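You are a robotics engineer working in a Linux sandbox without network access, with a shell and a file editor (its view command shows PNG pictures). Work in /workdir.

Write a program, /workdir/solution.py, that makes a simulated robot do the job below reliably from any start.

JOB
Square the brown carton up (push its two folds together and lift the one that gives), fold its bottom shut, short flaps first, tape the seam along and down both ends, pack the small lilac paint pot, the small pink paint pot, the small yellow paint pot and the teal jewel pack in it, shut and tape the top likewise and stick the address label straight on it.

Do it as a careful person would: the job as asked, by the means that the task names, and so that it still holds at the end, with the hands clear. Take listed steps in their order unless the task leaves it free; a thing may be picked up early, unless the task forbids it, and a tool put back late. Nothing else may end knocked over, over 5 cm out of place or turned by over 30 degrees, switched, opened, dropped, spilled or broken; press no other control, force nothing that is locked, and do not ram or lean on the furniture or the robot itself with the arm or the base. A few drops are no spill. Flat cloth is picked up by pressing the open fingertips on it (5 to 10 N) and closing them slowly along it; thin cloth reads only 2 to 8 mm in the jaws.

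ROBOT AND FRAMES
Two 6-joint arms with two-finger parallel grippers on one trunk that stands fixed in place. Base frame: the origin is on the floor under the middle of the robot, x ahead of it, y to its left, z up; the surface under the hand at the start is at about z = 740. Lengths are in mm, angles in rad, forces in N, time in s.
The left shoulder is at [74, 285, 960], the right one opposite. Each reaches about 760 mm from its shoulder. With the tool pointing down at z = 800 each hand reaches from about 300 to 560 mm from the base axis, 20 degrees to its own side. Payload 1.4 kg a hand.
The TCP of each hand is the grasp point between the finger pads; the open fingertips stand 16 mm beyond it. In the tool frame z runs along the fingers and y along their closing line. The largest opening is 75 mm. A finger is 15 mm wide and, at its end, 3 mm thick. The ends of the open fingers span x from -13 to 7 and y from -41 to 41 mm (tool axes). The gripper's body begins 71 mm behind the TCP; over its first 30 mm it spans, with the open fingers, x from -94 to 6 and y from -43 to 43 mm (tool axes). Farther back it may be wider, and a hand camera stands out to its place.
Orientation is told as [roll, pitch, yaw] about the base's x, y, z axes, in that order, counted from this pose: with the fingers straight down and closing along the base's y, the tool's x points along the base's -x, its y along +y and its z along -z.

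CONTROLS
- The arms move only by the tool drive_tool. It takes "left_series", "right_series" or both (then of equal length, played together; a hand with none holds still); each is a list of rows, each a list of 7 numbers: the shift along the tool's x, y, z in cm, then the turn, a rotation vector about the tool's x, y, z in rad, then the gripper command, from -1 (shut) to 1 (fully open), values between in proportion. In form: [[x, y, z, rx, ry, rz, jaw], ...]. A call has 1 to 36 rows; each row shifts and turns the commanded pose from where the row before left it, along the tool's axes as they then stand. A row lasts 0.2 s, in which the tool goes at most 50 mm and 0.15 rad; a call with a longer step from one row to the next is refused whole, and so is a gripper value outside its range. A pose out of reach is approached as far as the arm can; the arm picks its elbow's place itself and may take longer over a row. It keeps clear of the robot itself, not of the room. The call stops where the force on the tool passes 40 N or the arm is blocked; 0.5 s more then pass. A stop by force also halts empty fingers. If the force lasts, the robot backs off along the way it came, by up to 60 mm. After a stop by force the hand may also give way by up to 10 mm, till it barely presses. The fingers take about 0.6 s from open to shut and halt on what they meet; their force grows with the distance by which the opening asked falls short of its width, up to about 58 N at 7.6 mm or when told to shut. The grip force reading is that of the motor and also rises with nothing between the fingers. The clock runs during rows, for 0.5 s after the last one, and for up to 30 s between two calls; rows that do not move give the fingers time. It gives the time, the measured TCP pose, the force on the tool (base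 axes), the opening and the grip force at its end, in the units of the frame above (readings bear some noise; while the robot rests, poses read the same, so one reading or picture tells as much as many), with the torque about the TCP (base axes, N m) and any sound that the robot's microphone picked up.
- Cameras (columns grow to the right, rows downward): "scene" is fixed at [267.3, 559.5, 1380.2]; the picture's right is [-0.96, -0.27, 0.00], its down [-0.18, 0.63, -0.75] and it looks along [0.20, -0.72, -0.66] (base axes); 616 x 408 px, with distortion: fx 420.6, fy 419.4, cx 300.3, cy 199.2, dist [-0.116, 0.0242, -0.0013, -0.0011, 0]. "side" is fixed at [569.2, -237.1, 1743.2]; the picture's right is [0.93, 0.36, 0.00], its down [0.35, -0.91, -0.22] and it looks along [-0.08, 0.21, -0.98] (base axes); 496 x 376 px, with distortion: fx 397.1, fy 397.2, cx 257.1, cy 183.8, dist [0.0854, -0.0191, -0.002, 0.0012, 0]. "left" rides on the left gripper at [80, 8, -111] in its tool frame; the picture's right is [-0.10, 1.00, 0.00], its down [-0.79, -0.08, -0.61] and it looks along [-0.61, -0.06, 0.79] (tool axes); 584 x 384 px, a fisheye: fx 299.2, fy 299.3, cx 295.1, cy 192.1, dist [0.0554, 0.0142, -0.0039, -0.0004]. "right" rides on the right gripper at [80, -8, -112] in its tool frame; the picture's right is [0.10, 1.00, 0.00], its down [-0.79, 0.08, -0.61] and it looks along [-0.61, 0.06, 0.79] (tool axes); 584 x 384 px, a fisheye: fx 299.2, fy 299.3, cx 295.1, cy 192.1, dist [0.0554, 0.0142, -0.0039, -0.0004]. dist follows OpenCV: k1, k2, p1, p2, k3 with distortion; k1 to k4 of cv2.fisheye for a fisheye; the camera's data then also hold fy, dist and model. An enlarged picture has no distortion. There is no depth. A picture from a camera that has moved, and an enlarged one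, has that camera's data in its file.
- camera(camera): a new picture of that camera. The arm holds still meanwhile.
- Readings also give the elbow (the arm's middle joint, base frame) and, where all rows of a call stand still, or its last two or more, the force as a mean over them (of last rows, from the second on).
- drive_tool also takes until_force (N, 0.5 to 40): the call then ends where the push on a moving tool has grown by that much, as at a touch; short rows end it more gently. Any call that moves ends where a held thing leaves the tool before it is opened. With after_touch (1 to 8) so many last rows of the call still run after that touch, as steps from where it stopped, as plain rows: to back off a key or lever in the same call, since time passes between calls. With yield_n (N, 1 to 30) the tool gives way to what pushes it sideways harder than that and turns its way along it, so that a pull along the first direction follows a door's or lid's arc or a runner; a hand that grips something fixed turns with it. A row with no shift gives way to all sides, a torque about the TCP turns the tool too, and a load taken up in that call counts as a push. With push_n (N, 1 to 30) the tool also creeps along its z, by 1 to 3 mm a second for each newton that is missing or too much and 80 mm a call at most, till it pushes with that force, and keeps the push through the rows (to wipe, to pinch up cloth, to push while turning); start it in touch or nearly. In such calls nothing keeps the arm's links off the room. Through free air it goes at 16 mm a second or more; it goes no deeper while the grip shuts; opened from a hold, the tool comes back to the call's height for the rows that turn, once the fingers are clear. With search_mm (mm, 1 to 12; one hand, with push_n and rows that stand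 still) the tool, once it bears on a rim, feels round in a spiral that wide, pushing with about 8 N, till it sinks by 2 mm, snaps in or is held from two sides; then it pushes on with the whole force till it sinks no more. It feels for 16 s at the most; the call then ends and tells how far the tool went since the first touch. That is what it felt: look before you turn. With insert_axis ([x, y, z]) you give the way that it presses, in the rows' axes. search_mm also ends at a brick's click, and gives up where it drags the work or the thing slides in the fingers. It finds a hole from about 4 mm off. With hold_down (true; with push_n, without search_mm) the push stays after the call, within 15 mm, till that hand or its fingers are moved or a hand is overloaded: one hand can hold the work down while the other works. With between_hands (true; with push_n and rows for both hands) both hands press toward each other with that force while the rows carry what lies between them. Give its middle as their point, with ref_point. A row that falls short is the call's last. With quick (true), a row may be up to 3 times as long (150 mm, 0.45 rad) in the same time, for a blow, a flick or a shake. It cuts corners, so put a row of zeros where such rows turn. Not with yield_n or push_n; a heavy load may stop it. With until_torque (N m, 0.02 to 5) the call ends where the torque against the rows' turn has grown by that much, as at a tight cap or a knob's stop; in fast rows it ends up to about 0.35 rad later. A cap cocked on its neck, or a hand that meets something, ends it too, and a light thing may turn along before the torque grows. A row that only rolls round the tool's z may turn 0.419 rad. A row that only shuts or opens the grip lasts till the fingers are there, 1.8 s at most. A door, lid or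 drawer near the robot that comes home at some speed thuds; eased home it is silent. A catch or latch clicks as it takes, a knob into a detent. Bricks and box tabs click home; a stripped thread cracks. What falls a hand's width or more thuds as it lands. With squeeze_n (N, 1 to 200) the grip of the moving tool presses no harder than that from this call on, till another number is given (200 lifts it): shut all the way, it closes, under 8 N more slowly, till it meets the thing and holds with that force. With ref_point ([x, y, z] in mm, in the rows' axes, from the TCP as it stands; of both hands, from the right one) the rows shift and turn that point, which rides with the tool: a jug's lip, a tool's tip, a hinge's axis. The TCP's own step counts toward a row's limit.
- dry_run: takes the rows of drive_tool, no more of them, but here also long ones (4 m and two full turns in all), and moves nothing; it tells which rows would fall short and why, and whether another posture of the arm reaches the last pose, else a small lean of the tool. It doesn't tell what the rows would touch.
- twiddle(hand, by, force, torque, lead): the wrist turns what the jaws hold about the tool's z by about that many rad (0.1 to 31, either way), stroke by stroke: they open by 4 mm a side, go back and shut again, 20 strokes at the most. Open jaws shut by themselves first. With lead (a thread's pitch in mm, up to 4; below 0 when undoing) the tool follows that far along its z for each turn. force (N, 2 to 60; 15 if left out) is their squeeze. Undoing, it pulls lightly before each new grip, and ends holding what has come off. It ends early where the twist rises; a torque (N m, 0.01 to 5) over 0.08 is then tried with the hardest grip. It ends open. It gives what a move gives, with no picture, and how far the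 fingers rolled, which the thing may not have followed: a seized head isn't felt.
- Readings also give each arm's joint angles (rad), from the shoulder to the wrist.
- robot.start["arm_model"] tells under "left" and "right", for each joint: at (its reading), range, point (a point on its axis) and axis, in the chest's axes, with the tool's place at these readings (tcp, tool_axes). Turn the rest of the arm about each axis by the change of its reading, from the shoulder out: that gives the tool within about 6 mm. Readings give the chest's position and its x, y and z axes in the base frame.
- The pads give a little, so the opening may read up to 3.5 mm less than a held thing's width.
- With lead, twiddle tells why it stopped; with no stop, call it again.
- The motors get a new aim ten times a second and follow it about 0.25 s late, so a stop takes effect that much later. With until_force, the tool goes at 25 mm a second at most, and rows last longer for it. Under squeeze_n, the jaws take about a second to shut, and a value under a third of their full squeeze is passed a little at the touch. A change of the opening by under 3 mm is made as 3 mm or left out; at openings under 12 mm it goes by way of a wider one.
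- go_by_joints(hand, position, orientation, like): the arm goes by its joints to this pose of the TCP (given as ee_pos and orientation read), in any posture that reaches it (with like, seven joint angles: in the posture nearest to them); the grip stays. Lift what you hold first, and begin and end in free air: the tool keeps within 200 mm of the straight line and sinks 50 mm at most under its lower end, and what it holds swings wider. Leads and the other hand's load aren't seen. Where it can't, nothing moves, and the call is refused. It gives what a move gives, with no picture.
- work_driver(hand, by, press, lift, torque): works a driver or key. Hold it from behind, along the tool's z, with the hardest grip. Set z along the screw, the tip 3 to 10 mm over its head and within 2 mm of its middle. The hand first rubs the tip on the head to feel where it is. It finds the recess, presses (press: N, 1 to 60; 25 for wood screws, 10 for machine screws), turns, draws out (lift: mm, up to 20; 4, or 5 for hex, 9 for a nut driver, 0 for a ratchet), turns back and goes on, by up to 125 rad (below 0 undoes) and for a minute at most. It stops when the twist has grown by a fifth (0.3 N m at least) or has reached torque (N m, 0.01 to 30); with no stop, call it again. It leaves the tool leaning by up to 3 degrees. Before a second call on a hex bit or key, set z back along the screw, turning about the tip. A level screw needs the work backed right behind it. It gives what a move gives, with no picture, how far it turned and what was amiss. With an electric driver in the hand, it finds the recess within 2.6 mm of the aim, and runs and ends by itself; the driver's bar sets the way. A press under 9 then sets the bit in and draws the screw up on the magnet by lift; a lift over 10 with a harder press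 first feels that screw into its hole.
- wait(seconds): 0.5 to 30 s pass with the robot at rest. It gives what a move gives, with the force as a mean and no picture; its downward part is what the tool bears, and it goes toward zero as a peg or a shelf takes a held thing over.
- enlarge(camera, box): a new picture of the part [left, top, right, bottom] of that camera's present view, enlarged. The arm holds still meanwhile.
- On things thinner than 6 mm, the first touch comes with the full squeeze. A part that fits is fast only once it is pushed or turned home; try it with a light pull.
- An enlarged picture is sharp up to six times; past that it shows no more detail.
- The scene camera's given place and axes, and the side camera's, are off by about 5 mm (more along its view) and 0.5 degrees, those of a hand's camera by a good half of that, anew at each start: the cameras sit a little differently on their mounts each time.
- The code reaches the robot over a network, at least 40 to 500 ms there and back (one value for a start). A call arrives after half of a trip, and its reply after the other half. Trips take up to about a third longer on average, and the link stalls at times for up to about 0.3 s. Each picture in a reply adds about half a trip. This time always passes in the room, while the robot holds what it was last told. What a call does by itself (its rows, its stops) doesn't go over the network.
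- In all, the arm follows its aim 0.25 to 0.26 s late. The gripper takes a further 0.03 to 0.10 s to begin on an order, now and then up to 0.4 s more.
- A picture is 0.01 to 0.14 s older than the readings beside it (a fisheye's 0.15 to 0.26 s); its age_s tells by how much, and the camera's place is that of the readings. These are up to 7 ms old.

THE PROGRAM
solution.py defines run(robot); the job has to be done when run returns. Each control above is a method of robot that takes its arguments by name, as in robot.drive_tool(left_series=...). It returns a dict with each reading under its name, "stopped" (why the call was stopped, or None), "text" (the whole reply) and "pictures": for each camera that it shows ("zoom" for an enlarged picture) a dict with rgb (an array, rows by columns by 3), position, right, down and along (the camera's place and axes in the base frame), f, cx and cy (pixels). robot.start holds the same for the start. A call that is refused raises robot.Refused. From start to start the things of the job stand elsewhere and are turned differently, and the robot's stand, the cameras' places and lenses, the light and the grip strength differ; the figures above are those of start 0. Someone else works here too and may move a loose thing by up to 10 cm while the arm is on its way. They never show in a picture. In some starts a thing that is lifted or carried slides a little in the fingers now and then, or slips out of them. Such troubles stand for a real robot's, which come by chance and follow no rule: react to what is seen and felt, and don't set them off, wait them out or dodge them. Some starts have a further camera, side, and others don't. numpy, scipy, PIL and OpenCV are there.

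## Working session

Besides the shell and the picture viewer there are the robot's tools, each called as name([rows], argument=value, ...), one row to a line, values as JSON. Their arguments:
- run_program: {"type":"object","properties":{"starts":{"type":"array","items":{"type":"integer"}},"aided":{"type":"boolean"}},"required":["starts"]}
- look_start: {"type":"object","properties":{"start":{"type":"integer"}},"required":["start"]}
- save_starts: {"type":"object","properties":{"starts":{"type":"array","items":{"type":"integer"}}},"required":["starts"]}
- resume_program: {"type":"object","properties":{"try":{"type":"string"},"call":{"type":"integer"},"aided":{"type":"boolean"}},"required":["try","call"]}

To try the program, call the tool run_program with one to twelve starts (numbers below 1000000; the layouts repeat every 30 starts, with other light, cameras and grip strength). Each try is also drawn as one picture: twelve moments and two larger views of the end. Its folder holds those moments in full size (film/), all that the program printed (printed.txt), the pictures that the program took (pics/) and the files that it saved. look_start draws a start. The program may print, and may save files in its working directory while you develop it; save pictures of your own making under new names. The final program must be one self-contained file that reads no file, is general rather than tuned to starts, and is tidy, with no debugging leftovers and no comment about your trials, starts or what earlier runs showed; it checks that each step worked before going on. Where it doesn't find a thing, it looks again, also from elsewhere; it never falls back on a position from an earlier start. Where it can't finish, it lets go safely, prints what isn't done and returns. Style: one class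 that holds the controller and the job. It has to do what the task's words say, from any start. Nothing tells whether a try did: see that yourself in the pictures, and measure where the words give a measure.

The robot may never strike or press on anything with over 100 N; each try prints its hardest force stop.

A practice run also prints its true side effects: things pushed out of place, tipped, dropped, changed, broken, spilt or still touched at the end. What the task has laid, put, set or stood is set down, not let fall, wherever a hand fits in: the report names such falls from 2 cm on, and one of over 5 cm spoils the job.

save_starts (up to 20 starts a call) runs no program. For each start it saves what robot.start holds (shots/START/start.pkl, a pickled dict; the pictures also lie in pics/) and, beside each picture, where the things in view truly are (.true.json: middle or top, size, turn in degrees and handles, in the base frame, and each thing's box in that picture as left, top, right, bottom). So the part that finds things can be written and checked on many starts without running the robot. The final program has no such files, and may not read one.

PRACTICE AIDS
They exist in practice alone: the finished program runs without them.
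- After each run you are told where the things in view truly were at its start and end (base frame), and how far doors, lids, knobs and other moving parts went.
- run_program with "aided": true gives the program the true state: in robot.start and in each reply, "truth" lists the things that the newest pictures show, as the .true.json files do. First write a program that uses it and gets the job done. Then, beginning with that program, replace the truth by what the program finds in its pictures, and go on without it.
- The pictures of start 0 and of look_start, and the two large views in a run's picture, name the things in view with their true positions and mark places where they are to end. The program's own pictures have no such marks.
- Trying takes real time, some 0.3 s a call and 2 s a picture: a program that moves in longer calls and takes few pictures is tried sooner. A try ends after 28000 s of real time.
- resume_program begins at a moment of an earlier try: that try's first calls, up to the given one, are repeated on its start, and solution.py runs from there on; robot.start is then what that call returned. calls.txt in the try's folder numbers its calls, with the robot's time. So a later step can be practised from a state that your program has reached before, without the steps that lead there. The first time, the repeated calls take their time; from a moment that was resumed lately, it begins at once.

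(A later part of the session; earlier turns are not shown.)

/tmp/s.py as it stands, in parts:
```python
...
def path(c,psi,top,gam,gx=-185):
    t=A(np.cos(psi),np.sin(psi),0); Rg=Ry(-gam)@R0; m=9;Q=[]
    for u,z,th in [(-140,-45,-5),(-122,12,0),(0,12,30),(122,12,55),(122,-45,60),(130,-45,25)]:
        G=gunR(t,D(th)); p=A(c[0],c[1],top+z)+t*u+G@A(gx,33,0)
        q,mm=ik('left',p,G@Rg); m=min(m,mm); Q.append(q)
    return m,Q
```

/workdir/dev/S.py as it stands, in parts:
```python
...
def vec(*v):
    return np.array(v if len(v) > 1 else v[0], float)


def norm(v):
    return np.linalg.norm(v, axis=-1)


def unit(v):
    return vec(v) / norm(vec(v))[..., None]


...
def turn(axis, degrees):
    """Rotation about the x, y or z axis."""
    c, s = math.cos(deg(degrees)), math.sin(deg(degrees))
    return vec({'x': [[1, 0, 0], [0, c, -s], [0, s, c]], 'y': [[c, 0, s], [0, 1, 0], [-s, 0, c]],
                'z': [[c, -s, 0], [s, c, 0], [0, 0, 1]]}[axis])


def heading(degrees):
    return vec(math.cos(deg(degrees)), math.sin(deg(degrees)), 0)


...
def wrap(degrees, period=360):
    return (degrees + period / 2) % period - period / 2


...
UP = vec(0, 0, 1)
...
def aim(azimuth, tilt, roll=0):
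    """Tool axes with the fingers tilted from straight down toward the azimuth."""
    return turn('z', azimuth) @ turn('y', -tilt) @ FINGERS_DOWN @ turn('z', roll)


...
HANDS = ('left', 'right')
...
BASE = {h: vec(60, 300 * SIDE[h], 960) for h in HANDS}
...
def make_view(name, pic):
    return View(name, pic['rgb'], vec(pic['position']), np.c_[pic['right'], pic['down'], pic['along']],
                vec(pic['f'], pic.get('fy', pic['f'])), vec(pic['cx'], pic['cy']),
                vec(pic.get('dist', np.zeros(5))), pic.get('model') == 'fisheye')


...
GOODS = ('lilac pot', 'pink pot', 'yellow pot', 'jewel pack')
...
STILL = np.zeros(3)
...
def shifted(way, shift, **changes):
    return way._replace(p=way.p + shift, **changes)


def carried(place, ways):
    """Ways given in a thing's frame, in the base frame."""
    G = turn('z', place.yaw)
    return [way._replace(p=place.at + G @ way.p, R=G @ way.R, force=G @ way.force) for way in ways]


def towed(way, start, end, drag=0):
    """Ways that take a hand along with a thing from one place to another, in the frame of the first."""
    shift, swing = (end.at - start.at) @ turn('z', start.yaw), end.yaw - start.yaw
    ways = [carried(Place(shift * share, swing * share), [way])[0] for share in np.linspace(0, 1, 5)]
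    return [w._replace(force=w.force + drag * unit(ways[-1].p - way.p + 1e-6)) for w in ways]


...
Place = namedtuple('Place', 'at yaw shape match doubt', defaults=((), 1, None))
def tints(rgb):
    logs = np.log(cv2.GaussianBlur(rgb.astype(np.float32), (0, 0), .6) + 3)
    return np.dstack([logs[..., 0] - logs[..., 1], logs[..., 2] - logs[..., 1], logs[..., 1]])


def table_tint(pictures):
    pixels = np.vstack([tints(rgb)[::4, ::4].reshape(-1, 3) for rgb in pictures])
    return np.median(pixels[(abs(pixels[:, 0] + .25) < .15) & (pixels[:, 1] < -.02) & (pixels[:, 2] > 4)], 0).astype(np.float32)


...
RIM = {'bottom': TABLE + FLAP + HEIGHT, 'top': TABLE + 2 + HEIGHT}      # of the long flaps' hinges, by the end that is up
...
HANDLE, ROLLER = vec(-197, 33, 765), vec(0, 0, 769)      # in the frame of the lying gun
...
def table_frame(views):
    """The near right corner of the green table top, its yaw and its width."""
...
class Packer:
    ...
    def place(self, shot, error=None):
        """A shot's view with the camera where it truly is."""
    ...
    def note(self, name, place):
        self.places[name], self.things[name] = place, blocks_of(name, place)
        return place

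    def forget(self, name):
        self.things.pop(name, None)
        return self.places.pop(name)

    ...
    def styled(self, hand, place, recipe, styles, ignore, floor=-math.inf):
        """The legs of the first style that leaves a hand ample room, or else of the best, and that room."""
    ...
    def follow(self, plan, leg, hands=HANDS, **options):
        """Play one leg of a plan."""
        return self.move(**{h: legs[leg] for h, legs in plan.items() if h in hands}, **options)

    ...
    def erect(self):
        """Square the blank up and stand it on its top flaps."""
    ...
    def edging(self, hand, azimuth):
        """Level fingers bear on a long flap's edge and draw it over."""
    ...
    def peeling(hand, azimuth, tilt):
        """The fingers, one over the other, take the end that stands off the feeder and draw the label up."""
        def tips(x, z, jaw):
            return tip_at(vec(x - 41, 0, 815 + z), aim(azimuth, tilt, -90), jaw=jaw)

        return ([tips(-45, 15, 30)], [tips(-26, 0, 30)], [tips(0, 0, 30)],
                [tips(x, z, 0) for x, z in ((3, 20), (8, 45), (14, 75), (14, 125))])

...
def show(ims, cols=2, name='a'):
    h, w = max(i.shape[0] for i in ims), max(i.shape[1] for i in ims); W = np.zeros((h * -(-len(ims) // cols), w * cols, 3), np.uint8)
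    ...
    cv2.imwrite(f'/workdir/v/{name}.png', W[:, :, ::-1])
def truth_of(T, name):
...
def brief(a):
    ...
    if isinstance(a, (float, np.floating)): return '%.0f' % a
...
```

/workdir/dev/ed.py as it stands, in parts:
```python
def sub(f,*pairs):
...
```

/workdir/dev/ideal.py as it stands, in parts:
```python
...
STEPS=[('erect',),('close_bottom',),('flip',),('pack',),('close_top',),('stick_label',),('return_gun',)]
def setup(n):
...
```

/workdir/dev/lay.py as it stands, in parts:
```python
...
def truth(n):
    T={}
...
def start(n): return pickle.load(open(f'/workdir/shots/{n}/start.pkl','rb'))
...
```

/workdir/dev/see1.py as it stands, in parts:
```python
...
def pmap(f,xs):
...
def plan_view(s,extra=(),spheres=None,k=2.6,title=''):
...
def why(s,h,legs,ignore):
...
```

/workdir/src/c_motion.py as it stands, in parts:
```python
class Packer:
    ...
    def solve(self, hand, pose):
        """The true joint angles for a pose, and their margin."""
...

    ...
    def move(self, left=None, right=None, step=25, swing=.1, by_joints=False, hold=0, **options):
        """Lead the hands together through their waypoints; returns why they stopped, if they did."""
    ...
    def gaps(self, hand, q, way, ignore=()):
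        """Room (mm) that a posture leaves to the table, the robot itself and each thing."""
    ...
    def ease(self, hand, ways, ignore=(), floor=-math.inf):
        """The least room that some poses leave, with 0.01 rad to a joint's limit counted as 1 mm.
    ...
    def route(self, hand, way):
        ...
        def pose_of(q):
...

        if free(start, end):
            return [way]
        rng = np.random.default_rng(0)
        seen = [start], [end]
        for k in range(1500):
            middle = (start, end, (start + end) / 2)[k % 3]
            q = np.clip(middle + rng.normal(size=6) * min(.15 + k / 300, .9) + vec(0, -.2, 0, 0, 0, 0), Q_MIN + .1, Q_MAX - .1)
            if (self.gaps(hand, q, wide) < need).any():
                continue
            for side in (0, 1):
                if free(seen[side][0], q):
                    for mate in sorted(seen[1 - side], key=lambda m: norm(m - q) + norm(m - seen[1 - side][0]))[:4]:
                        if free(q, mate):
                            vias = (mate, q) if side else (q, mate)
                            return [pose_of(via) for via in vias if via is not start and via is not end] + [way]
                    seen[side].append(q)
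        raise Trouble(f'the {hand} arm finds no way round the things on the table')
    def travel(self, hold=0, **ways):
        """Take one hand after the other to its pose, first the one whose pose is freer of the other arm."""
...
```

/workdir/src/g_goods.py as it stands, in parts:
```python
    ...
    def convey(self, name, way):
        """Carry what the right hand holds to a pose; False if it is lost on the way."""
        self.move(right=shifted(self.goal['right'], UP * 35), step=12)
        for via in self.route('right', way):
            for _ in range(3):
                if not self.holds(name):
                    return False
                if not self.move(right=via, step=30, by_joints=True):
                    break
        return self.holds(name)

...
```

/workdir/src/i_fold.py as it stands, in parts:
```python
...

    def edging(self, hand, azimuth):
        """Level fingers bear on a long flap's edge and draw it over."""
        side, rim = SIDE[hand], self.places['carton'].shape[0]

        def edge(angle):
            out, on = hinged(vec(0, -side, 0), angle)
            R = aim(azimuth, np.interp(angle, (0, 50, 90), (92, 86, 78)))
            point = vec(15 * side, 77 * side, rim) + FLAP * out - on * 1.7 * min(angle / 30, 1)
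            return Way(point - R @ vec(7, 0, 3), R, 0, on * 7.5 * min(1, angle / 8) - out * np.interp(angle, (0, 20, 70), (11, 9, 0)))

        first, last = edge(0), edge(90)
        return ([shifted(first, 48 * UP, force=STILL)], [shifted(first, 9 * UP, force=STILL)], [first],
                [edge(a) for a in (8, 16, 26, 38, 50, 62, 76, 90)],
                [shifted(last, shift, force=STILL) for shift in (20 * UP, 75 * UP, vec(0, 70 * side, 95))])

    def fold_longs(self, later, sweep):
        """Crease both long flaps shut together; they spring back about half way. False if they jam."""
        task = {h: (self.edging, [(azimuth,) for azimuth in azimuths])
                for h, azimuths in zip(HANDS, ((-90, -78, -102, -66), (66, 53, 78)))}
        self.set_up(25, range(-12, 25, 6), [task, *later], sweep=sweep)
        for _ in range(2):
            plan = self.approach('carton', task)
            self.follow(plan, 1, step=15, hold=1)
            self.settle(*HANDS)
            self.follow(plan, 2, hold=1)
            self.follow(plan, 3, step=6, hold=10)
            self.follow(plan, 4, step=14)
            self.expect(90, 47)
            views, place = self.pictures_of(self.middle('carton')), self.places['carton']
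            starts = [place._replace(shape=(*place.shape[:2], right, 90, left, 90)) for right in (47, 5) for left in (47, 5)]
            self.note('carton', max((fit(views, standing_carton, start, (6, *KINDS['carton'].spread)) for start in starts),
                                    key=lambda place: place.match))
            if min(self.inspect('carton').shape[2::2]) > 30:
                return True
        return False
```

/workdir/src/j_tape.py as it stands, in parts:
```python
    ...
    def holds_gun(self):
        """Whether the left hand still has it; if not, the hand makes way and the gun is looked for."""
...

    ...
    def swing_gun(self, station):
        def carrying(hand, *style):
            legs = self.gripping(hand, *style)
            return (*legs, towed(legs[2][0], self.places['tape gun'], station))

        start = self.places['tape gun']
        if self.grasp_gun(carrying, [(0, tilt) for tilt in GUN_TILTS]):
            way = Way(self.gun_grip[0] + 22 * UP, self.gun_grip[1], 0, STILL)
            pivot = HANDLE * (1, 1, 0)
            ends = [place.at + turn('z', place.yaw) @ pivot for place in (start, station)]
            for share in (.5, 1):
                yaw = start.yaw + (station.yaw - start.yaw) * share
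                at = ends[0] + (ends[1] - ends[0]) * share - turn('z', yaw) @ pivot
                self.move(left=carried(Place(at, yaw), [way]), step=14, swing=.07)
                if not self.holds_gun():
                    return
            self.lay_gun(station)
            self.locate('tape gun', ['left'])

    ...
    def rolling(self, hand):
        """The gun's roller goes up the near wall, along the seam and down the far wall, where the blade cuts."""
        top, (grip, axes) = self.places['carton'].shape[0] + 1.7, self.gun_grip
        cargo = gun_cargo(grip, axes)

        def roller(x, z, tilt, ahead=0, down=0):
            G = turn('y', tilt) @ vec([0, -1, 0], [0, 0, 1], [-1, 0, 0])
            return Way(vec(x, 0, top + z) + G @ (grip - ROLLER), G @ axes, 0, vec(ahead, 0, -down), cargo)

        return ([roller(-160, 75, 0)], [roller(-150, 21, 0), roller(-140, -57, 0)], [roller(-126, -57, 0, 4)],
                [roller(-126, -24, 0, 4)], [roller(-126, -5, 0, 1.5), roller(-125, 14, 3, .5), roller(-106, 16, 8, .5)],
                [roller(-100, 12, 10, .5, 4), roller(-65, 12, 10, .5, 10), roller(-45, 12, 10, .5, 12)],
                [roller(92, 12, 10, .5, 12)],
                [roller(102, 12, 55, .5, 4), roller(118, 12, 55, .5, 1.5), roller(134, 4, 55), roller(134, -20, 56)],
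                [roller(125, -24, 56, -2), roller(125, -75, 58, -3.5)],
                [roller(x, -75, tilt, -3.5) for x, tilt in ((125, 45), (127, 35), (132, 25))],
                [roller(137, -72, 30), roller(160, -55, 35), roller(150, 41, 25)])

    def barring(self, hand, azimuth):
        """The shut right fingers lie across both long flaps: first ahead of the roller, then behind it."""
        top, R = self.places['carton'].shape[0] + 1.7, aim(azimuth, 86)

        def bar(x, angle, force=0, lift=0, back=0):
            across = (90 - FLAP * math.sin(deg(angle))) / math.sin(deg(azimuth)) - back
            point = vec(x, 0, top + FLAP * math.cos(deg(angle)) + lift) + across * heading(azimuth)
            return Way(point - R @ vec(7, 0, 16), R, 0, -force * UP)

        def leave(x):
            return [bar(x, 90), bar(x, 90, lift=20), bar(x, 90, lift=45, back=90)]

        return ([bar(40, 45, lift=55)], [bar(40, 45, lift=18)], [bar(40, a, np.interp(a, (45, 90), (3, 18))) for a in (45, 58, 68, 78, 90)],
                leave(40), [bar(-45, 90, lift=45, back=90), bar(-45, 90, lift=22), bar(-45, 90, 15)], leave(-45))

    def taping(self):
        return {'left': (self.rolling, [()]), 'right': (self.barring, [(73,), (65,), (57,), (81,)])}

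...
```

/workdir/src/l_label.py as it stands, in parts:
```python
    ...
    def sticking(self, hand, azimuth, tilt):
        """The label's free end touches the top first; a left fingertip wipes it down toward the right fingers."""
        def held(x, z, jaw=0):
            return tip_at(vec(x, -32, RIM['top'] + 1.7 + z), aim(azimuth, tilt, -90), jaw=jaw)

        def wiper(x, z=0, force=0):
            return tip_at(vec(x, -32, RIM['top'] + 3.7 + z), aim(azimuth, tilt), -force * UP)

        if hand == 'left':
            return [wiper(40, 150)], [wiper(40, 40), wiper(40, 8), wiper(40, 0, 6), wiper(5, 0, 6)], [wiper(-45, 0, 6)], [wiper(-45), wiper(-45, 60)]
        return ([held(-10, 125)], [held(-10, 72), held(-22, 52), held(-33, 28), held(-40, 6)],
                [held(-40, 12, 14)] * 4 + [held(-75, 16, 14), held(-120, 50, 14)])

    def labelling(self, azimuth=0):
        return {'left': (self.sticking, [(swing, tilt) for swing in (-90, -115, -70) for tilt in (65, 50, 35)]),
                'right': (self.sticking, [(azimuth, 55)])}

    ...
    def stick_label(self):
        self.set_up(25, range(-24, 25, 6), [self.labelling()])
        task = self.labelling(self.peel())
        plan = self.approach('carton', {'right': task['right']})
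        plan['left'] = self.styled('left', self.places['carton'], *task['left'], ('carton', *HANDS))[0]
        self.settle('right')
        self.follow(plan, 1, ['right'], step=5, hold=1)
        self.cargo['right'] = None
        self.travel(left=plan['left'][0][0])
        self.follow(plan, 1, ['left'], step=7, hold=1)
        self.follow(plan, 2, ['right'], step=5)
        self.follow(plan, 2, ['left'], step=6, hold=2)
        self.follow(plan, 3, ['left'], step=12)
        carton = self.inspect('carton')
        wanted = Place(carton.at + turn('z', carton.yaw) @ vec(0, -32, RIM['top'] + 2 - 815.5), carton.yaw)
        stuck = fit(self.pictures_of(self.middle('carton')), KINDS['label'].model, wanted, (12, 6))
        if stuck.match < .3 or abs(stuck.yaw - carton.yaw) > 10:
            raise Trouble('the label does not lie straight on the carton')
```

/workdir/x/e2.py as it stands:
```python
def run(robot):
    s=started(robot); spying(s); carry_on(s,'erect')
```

```bash
cd /workdir/v; export OMP_NUM_THREADS=1 OPENBLAS_NUM_THREADS=1; cat > t.py <<'E'
import sys; sys.path.insert(0,'../dev')
from ideal import *
s=setup(24); s.forget('blank')
for g in GOODS: s.forget(g)
for rim in ('top',):
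  for x,y,a in ((400,20,25),(425,20,25),(425,20,19),(450,-5,25),(475,-5,31)):
    pl=s.note('carton',Place(vec(x,y,0),a,(RIM[rim],90,0,90,0,90)))
    for h,azs in zip(HANDS, ((-90, -78, -102, -66), (66, 53, 78))):
        print(rim,x,y,a,h[0],' | '.join(f'{az}: '+' '.join(why(s,h,[carried(pl,l) for l in s.edging(h,az)],('carton','table',*HANDS)).split()[2:]) for az in azs))
s=setup(2)
try: s.erect(); s.close_bottom()
except Exception as e: print(''.join(traceback.format_exception(e)[-9:-3])); print(s.goal['left'].p, s.places['carton'])
E
python3 t.py | cut -c1-220
```

```text
top 400 20 25 l -90: -14:j3@0 -6:j3@0 41:j3@0 | -78: -18:j3@0 -11:j3@0 31:j3@0 | -102: -11:j3@0 -2:j3@0 44:j4@2 | -66: -21:j3@0 -14:j3@0 28:j3@0
top 400 20 25 r 66: 2:j3@0 15:j3@0 28:j4@2 | 53: 7:j3@0 13:j3@0 51:j4@2 | 78: -159:j3@0 -197:j3@0 17:j4@2
top 425 20 25 l -90: -7:j3@0 -0:j3@0 47:j3@0 | -78: -11:j3@0 -5:j3@0 37:j3@0 | -102: -5:j3@0 4:j3@0 43:j4@2 | -66: -15:j3@0 -8:j3@0 32:j3@0
top 425 20 25 r 66: 7:j3@0 17:j4@0 27:j4@2 | 53: 13:j3@0 19:j3@0 49:j4@2 | 78: -158:j3@0 -171:j3@0 17:j4@2
top 425 20 19 l -90: -4:j3@0 4:j3@0 51:tabl@0 | -78: -7:j3@0 -1:j3@0 41:j3@0 | -102: -6:j3@0 6:j3@0 32:j4@2 | -66: -11:j3@0 -5:j3@0 34:j3@0
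top 425 20 19 r 66: 11:j3@0 19:j3@0 37:j4@2 | 53: 10:j3@0 15:j3@0 52:tabl@0 | 78: -25:j3@0 6:j4@0 20:j4@2
top 450 -5 25 l -90: 1:j3@0 7:j3@0 51:tabl@0 | -78: -3:j3@0 3:j3@0 45:j3@0 | -102: 4:j3@0 12:j3@0 48:j4@2 | -66: -6:j3@0 0:j3@0 41:j3@0
top 450 -5 25 r 66: -1:j3@0 10:j4@0 22:j4@2 | 53: 16:j3@0 23:j3@0 42:j4@2 | 78: -143:j3@0 -134:j3@0 8:j3@2
top 475 -5 31 l -90: 3:j3@0 9:j3@0 51:tabl@0 | -78: -0:j3@0 5:j3@0 47:j3@0 | -102: 7:j3@0 14:j3@0 50:tabl@0 | -66: -2:j3@0 4:j3@0 45:j3@0
top 475 -5 31 r 66: -218:j3@0 -42:j3@0 18:j4@2 | 53: 20:j4@0 22:j4@0 31:j4@2 | 78: -153:j3@0 -147:j3@0 -69:j3@2
  File "/workdir/v/../dev/S.py", line 2209, in g
    try: r = f(s, *a, **k)
             ~^^^^^^^^^^^^
  File "/workdir/v/../dev/S.py", line 1928, in tape
    if self.tape_seam():
       ~~~~~~~~~~~~~~^^
  File "/workdir/v/../dev/S.py", line 2209, in g
    try: r = f(s, *a, **k)
             ~^^^^^^^^^^^^
  File "/workdir/v/../dev/S.py", line 1889, in tape_seam
    self.travel(hold=4, left=carried(self.places['carton'], self.rolling('left')[0])[0])
    ~~~~~~~~~~~^^^^^^^^^^^^^^^^^^^^^^^^^^^^^^^^^^^^^^^^^^^^^^^^^^^^^^^^^^^^^^^^^^^^^^^^^
  File "/workdir/v/../dev/S.py", line 880, in travel
    if not self.swing_to(**{hand: self.route(hand, way)}, hold=hold):
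           ~~~~~~~~~~~~~^^^^^^^^^^^^^^^^^^^^^^^^^^^^^^^^^^^^^^^^^^^^
  File "/workdir/v/../dev/S.py", line 808, in swing_to
    return self.move(left, right, step=45, swing=.14, by_joints=True, hold=hold)
           ~~~~~~~~~^^^^^^^^^^^^^^^^^^^^^^^^^^^^^^^^^^^^^^^^^^^^^^^^^^^^^^^^^^^^

[260.  190.8 787. ] Place(at=array([375.,  -5.,   0.]), yaw=np.float64(25.0), shape=(917.0, 95, 47, 90, 47, 90), match=1.0, doubt=None)
```

```bash
cd /workdir/v; export OMP_NUM_THREADS=1 OPENBLAS_NUM_THREADS=1; cat > t.py <<'E'
import sys; sys.path.insert(0,'../dev')
from ideal import *
s=setup(2)
try: s.erect(); s.close_bottom()
except Exception as e:
    tb=e.__traceback__
    while tb.tb_next: tb=tb.tb_next
    L=tb.tb_frame.f_locals; print(len(L['routes']['left']))
    for (q,m),w in list(zip(L['solved'],L['path']))[::3]: print(w.p.round(),np.degrees(q).round(),round(m,2))
E
python3 t.py | cut -c1-220
```

```text
3
[260. 191. 787.] [ 38.  15. 140.  26.  89. -71.] 0.61
[330. 250. 825.] [ 18.  10. 135.  27.  88. -69.] 0.7
[323. 302. 842.] [  6.   8. 132.  34.  87. -60.] 0.76
[283. 325. 851.] [ -2.   8. 129.  45.  84. -46.] 0.76
[245. 336. 868.] [-10.   8. 127.  55.  82. -33.] 0.58
[213. 337. 892.] [-18.   8. 125.  65.  80. -19.] 0.4
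[190. 332. 923.] [-26.   8. 123.  76.  78.  -5.] 0.22
[177. 325. 957.] [-34.   7. 121.  86.  75.   8.] 0.04
[173. 320. 994.] [-42.   7. 119.  96.  73.  22.] -0.14
[ 175.  321. 1031.] [-50.   7. 117. 107.  70.  36.] -0.33
[ 181.  328. 1066.] [-57.   6. 115. 117.  67.  49.] -0.51
[ 186.  341. 1100.] [-65.   6. 113. 127.  65.  63.] -0.69
[ 189.  360. 1132.] [-73.   6. 111. 138.  62.  76.] -0.87
[ 186.  381. 1161.] [-81.   5. 109. 148.  59.  89.] -1.05
[ 177.  403. 1189.] [-89.   5. 107. 159.  56. 102.] -1.23
[ 163.  423. 1217.] [-98.   5. 105. 169.  54. 115.] -1.42
[ 143.  440. 1245.] [-106.    4.  103.  180.   52.  128.] -1.61
[ 120.  453. 1275.] [-114.    4.  101.  191.   49.  141.] -1.79
[  92.  463. 1306.] [-122.    3.   99.  201.   47.  154.] -1.98
[  61.  470. 1339.] [-131.    3.   97.  212.   45.  166.] -2.17
[  81.  459. 1329.] [-126.    2.   97.  208.   46.  165.] -2.09
[ 119.  436. 1295.] [-115.    1.   98.  196.   48.  157.] -1.89
[ 146.  411. 1260.] [-104.    1.   99.  184.   50.  149.] -1.68
[ 165.  386. 1224.] [-93.  -0. 100. 173.  53. 141.] -1.48
[ 177.  365. 1190.] [-83.  -1. 100. 161.  56. 133.] -1.28
[ 186.  347. 1157.] [-72.  -2. 102. 150.  59. 125.] -1.07
[ 194.  333. 1125.] [-62.  -3. 103. 138.  62. 117.] -0.88
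[ 203.  322. 1097.] [-52.  -4. 104. 127.  66. 108.] -0.68
[ 215.  312. 1071.] [-42.  -5. 105. 116.  69.  99.] -0.48
[ 231.  302. 1049.] [-32.  -6. 106. 104.  72.  89.] -0.29
[ 251.  288. 1031.] [-21.  -7. 107.  93.  75.  80.] -0.09
[ 274.  267. 1019.] [-11.  -8. 108.  82.  77.  71.] 0.11
[ 298.  239. 1014.] [ -1.  -9. 110.  71.  80.  61.] 0.3
[ 319.  201. 1016.] [  9. -11. 111.  59.  82.  52.] 0.5
[ 334.  154. 1026.] [ 19. -12. 112.  48.  84.  43.] 0.7
[ 337.   99. 1045.] [ 29. -14. 114.  36.  86.  35.] 0.9
[ 326.   42. 1072.] [ 40. -15. 115.  25.  89.  26.] 1.05
[ 299.  -12. 1106.] [ 50. -17. 116.  14.  91.  18.] 1.02
[ 256.  -58. 1146.] [ 60. -19. 118.   3.  93.  10.] 1.0
[ 202.  -90. 1191.] [ 71. -20. 119.  -9.  96.   1.] 0.97
[ 202.  -90. 1191.] [ 71. -20. 119.  -9.  96.   1.] 0.97
```

```bash
cd /workdir; python3 - <<'E'
import sys; sys.path.insert(0,'dev')
from ed import sub
sub('src/c_motion.py',("            if (self.gaps(hand, q, wide) < need).any():\n","            if (self.gaps(hand, q, wide) < need).any() or norm(self.solve(hand, pose_of(q))[0] - q) > .1:\n"))
sub('src/g_goods.py',("""        self.move(right=shifted(self.goal['right'], UP * 35), step=12)
""","""        inward = unit((BASE['right'] - self.goal['right'].p) * (1, 1, 0))
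        lifts = [shifted(self.goal['right'], UP * 35 + inward * back) for back in (0, 15, 30, -15)]
        self.move(right=max(lifts, key=lambda lift: min(5, self.ease('right', [lift], ['table']))), step=12)
"""))
sub('src/j_tape.py',("""            pivot = HANDLE * (1, 1, 0)
            ends = [place.at + turn('z', place.yaw) @ pivot for place in (start, station)]
            for share in (.5, 1):
                yaw = start.yaw + (station.yaw - start.yaw) * share
                at = ends[0] + (ends[1] - ends[0]) * share - turn('z', yaw) @ pivot
                self.move(left=carried(Place(at, yaw), [way]), step=14, swing=.07)
                if not self.holds_gun():
                    return
""","""            ways = carried(start, towed(way, start, station))
            for part in (ways[1:3], ways[3:]):
                self.move(left=part, step=14, swing=.07)
                if not self.holds_gun():
                    return
"""),
("""        top, R = self.places['carton'].shape[0] + 1.7, aim(azimuth, 86)

        def bar(x, angle, force=0, lift=0, back=0):
""","""        top = self.places['carton'].shape[0] + 1.7

        def bar(x, angle, force=0, lift=0, back=0):
            R = aim(azimuth, np.interp(angle, (45, 90), (78, 86)))
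"""),
("[(73,), (65,), (57,), (81,)]","[(73,), (68,), (64,), (81,)]"),
("""        return ([bar(40, 45, lift=55)], [bar(40, 45, lift=18)], [bar(40, a, np.interp(a, (45, 90), (3, 18))) for a in (45, 58, 68, 78, 90)],
                leave(40),""","""        return ([bar(48, 45, lift=55)], [bar(48, 45, lift=18)], [bar(48, a, np.interp(a, (45, 90), (3, 18))) for a in (45, 58, 68, 78, 90)],
                leave(48),"""),
("roller(-65, 12, 10, .5, 10), roller(-45, 12, 10, .5, 12)","roller(-70, 12, 10, .5, 10), roller(-50, 12, 10, .5, 12)"))
sub('src/i_fold.py',("def edging(self, hand, azimuth):","def edging(self, hand, azimuth, tilt):"),
("(92, 86, 78)","(tilt, min(tilt, 86), 78)"),
("[(azimuth,) for azimuth in azimuths]","[(azimuth, tilt) for tilt in (92, 86) for azimuth in azimuths]"),
("(66, 53, 78)","(66, 59, 53)"))
sub('src/l_label.py',
("""            return [wiper(40, 150)], [wiper(40, 40), wiper(40, 8), wiper(40, 0, 6), wiper(5, 0, 6)], [wiper(-45, 0, 6)], [wiper(-45), wiper(-45, 60)]
""","""            return [wiper(40, 150)], [wiper(40, 40), wiper(40, 8), wiper(40, 0, 6), wiper(10, 0, 6)]
"""),
("""        plan['left'] = self.styled('left', self.places['carton'], *task['left'], ('carton', *HANDS))[0]
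""",""),
("""        self.travel(left=plan['left'][0][0])
""","""        plan['left'] = self.styled('left', self.places['carton'], *task['left'], ['carton'])[0]
        self.travel(left=plan['left'][0][0])
"""),
("""        self.follow(plan, 2, ['left'], step=6, hold=2)
        self.follow(plan, 3, ['left'], step=12)
""","""        wiped = shifted(self.goal['left'], -55 * heading(self.places['carton'].yaw))
        self.move(left=wiped, step=6, hold=2)
        self.move(left=[shifted(wiped, lift * UP, force=STILL) for lift in (0, 60)], step=12)
"""),
("for swing in (-90, -115, -70)","for swing in (-90, -115, -135, -70)"))
E
./build.sh x/e2.py; cd v; export OMP_NUM_THREADS=1 OPENBLAS_NUM_THREADS=1; cat > ../dev/id.sh <<'E'
#!/bin/bash
cd /workdir/v; export OMP_NUM_THREADS=1 OPENBLAS_NUM_THREADS=1
python3 ../dev/ideal.py "$@" > ideal.txt; python3 -c "
import sys,re
for l in open('ideal.txt'):
    l=re.sub(r'erect.*?h_gun','..',l,count=1); print(re.sub(r' cpu\d+| +(?= )','',l)[:700].rstrip())"
E
chmod +x ../dev/id.sh; ../dev/id.sh 0 1 2 3 4 5 6 7 8 9 10 11 12 13
```

```text
== 0: sim 1056 cpu 20: ..(408 464 70°)14; pack(380 -40 50°)13; horts(400 20 90°)14; longs(425 20 25°)13; 0.6
== 1: sim 1031 cpu 23: ..(408 415 70°)14; pack(380 -40 50°)14; horts(400 20 90°)14; longs(425 20 25°)12; 0.6; !stick_label[2] r:cmdarm-1
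== 2: sim 954 cpu 28: ..(358 365 70°)-2; h_gun(358 365 70°)-2 stay; !tape_seam l:carton-56; pack(380 -40 50°)14; horts(400 20 90°)14; longs(425 20 25°)13; 0.6; FAILED stick_label Trouble('the right hand cannot get at the label') [('stick_label', 2093), ('peel', 2078), ('approach', 33), ('approach', 1280)]
== 3: sim 1033 cpu 31: ..(408 415 70°)14; pack(355 -40 50°)14; horts(400 20 90°)14; longs(425 20 25°)7; 0.6; longs(425 20 25°)7 stay; tape(425 20 25°)7 stay
== 4: sim 659 cpu 13: ..(360 528 85°)14; pack(380 35 30°)14; reloc lilac; reloc jewel; !take[2] r:table-6; !grip r:table-6; FAILED pack Trouble("a pose is out of the right arm's reach") [('put_in', 2021), ('convey', 1423), ('move', 2128), ('move', 760)]
== 5: sim 1100 cpu 32: ..(408 465 70°)14; pack(355 -40 50°)14; reloc jewel; !take[2] r:chest-4 r:cmdchest-3; !grip r:chest-4 r:cmdchest-3; horts(400 20 90°)14; longs(425 20 25°)6; 0.6; longs(425 20 25°)6 stay; !fold_longs[4] l:cmdarm-1 r:cmdarm-1; tape(425 20 25°)6 stay
== 6: sim 1118 cpu 19: ..(360 528 85°)14; pack(380 35 30°)14; reloc pink; reloc yellow; horts(425 45 90°)14; 0.4; longs(425 45 25°)13; 0.6; !peel r:carton-6
== 7: sim 1061 cpu 20: ..(408 414 70°)14; pack(355 -40 50°)14; reloc pink; reloc yellow; horts(400 20 90°)14; longs(425 45 31°)10; 0.7
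== 8: sim 1080 cpu 24: ..(408 464 70°)14; pack(380 -40 40°)14; reloc yellow; reloc jewel; horts(400 20 90°)14; longs(425 20 25°)11; 0.6
== 9: sim 1012 cpu 22: ..(408 414 78°)14; pack(380 -40 50°)13; horts(400 -5 90°)14; longs(425 20 25°)12; 0.6
== 10: sim 1019 cpu 20: ..(433 414 70°)14; pack(405 -65 40°)14; horts(400 20 90°)14; 0.8; !bring r:carton-4; !fold_shorts[3] l:cmdarm-1 r:cmdarm-1; longs(425 20 25°)10; 0.6
== 11: sim 1044 cpu 24: ..(409 413 70°)14; !swing_gun l:room-11; pack(380 -40 50°)14; horts(400 20 90°)14; longs(400 70 31°)14; 0.7; h_gun(384 413 70°)14
== 12: sim 635 cpu 14: ..(360 528 85°)14; pack(380 35 30°)14; reloc lilac; FAILED pack Trouble("a pose is out of the right arm's reach") [('put_in', 2021), ('convey', 1423), ('move', 2128), ('move', 760)]
== 13: sim 1057 cpu 23: ..(408 464 70°)14; pack(355 -40 50°)14; reloc pink; horts(400 20 90°)14; longs(425 20 25°)7; 0.6; longs(425 20 25°)7 stay; tape(425 20 25°)7 stay
```

```bash
cd /workdir/v; export OMP_NUM_THREADS=1 OPENBLAS_NUM_THREADS=1; cat > t.py <<'E'
import sys; sys.path.insert(0,'../dev')
from ideal import *
def one(n):
    s=setup(n); o=[]
    try:
        for st in STEPS: getattr(s,st[0])(*st[1:])
    except Exception as e:
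        tb=e.__traceback__
        while tb.tb_next: tb=tb.tb_next
        L=tb.tb_frame.f_locals
        if 'solved' in L:
            for (q,m),w in list(zip(L['solved'],L['path']))[::3]: o.append(f'{w.p.round()} {np.degrees(q).round()} {m:.2f}')
        else:
            pl=s.places['label']; o.append(brief(pl))
            for st in [(az,t) for az in (0,-24,24) for t in (55,65,75,85)]: o.append(f'{st} '+why(s,'right',[carried(pl,l) for l in s.peeling('right',*st)],('label','table',*HANDS)))
    return '\n'.join(o),plan_view(s,title=n)
r=pmap(one,[4,2])
for t,_ in r: print(t)
show([im for _,im in r])
E
python3 t.py | cut -c1-220
```

```text
[ 581. -209. 1071.] [11. 44. 27. 73. 94.  9.] 0.04
[ 547. -139. 1040.] [20. 45. 31. 76. 98. 13.] 0.06
[ 504.  -78. 1014.] [ 29.  48.  30.  81. 101.  16.] 0.05
[453. -27. 992.] [ 39.  50.  30.  86. 105.  20.] 0.04
[396.  13. 973.] [ 48.  53.  29.  91. 108.  23.] -0.05
(413 -427 -7°)
(0, 55) -12:j2@0 -7:j2@0 3:j2@0 6:j2@0
(0, 65) -69:j3@0 -55:j3@0 -27:j3@0 -4:j2@0
(0, 75) -142:j3@0 -117:j3@0 -88:j3@0 -76:j3@0
(0, 85) -160:j3@0 -142:j3@0 -121:j3@0 -117:j3@0
(-24, 55) -1:j2@0 5:j2@0 15:j2@0 17:j2@0
(-24, 65) -10:j2@0 -13:j3@0 3:j3@0 8:j2@0
(-24, 75) -90:j3@0 -76:j3@0 -54:j3@0 -41:j3@0
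(-24, 85) -130:j3@0 -114:j3@0 -95:j3@0 -89:j3@0
(24, 55) -40:j5@0 -31:j5@0 -22:j5@0 -21:j5@0
(24, 65) -39:j5@0 -27:j5@0 -16:j5@0 -15:j5@0
(24, 75) -28:j5@0 -34:ches@0 -18:ches@0 -7:ches@0
(24, 85) -77:j3@0 -84:j3@0 -78:j3@0 -71:j3@0
```

View /workdir/v/a.png

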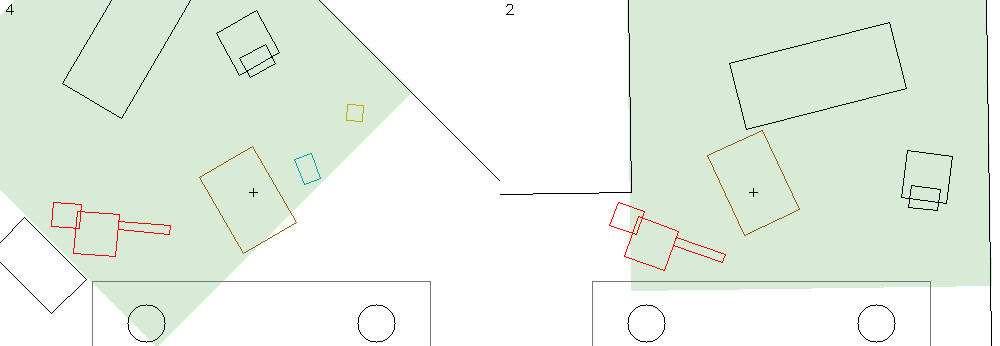

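```bash
cd /workdir/v; export OMP_NUM_THREADS=1 OPENBLAS_NUM_THREADS=1; cat > t.py <<'E'
import sys; sys.path.insert(0,'../dev')
from see1 import *
def one(n):
    st=lay.start(n); vs=[make_view(k,p) for k,p in st['pictures'].items()]; base=table_tint([v.rgb for v in vs if v.name=='scene'])
    vs=[v._replace(tint=tints(v.rgb)-base) for v in vs if v.name in('scene','side')]
    try: t=table_frame(vs); t=brief(t)+str(round(t.shape[0]))
    except Exception as e: t='?'
    T=lay.truth(n); f=lambda k:'(%.0f %.0f %.0f)'%(*truth_of(T,k)[0][:2],wrap(truth_of(T,k)[1])) if truth_of(T,k) else '-'
    return f"{n} {'S' if 'side' in st['pictures'] else ' '} {t} lab{f('label')} gun{f('tape gun')} bl{f('blank')} "+' '.join(f(g).rsplit(' ',1)[0]+')' for g in GOODS)
for r in pmap(one,range(30)): print(r)
E
python3 t.py | cut -c1-220
```

```text
0 S (240 -484 -0°)941 lab(574 -289 -1) gun- bl(452 99 88) (462 -262) (363 -410) (531 -185) (364 -325)
1 S (195 -543 0°)948 lab(562 -359 31) gun(541 254 14) bl(515 31 61) (593 -219) (360 -230) (394 -416) (297 -333)
2 S (133 -598 -1°)916 lab(416 -423 -6) gun- bl(393 5 90) (235 -481) (315 -388) (335 -298) (221 -327)
3 S (249 -552 0°)938 lab(599 -373 33) gun- bl(462 19 106) (311 -366) (309 -106) (409 -323) (489 -413)
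4 S (680 -383 45°)768 lab(768 24 29) gun- bl(438 133 155) (756 -102) (520 -124) (607 -240) (704 -155)
5 S (190 -495 -0°)943 lab(554 -297 7) gun- bl(497 46 82) (520 -411) (468 -244) (339 -269) (257 -114)
6 S (664 -386 45°)939 lab(735 49 27) gun(399 456 53) bl(415 189 149) (619 -125) (710 -63) (661 -215) (533 -152)
7 S (247 -540 1°)930 lab(510 -283 6) gun- bl(493 55 90) (399 -348) (651 -298) (521 -483) (347 -464)
8 S (176 -484 -1°)925 lab(537 -324 -7) gun- bl(425 34 101) (389 -259) (260 -296) (266 -145) (436 -356)
9 S (190 -550 -1°)925 lab(572 -283 -5) gun- bl(451 -1 76) (574 -399) (415 -318) (251 -391) (292 -300)
10 S (288 -536 -0°)936 lab(664 -290 1) gun(685 239 10) bl(524 26 98) (468 -292) (399 -383) (388 -279) (579 -412)
11 S (210 -562 1°)943 lab(539 -335 -9) gun- bl(382 15 127) (276 -183) (287 -400) (436 -459) (400 -367)
12 S (663 -391 45°)924 lab(667 -14 43) gun(401 468 54) bl- (605 -66) (467 -82) (756 -78) (653 -182)
13 S (238 -494 -0°)937 lab(599 -273 -3) gun- bl(493 96 61) (339 -236) (615 -149) (430 -349) (346 -377)
14 S (661 -389 45°)938 lab(748 13 45) gun(386 441 55) bl- (641 3) (621 -259) (716 -121) (532 -160)
15 S (595 -102 45°)808 lab(648 282 60) gun- bl(283 416 137) (522 222) (722 110) (487 136) (614 128)
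16 S (234 -494 0°)932 lab(591 -257 5) gun- bl(507 48 68) (494 -273) (413 -282) (321 -279) (357 -395)
17 S (253 -544 0°)938 lab(563 -388 -22) gun- bl(528 43 59) (303 -196) (589 -221) (415 -444) (365 -359)
18 S (245 -587 -0°)933 lab(496 -452 -7) gun(628 185 8) bl(509 -22 80) (370 -329) (297 -229) (472 -331) (389 -432)
19 S (260 -496 1°)940 lab(607 -231 -9) gun- bl(517 100 92) (349 -116) (490 -359) (417 -242) (385 -327)
20 S (251 -475 0°)917 lab(612 -308 -35) gun- bl(468 110 85) (425 -227) (504 -353) (345 -191) (366 -338)
21 S (665 -389 45°)942 lab(748 13 45) gun(386 441 55) bl(416 211 135) (644 -261) (723 -94) (608 -55) (601 -195)
22 S (193 -550 1°)951 lab(574 -350 0) gun(534 247 8) bl(406 -51 99) (291 -332) (391 -459) (410 -371) (271 -424)
23 S (306 -542 0°)928 lab(644 -280 -7) gun(650 245 10) bl(502 52 95) (349 -264) (428 -306) (345 -174) (411 -447)
24 S (255 -482 0°)930 lab(601 -312 -6) gun- bl(411 33 108) (312 -321) (469 -315) (297 -185) (377 -411)
25 S (145 -588 -1°)934 lab(503 -323 -25) gun- bl(389 -7 111) (301 -415) (399 -348) (221 -325) (221 -170)
26 S (248 -486 0°)933 lab(572 -297 18) gun(638 284 9) bl(531 59 79) (312 -198) (341 -278) (445 -415) (447 -280)
27 S (201 -484 1°)938 lab(538 -270 0) gun- bl(443 105 90) (447 -185) (348 -185) (462 -385) (263 -328)
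28 S (234 -498 0°)936 lab(583 -272 30) gun- bl(467 92 57) (423 -235) (470 -329) (339 -266) (376 -395)
29 S (244 -514 1°)948 lab(555 -335 -34) gun- bl(421 95 145) (412 -192) (415 -384) (399 -291) (312 -306)
```

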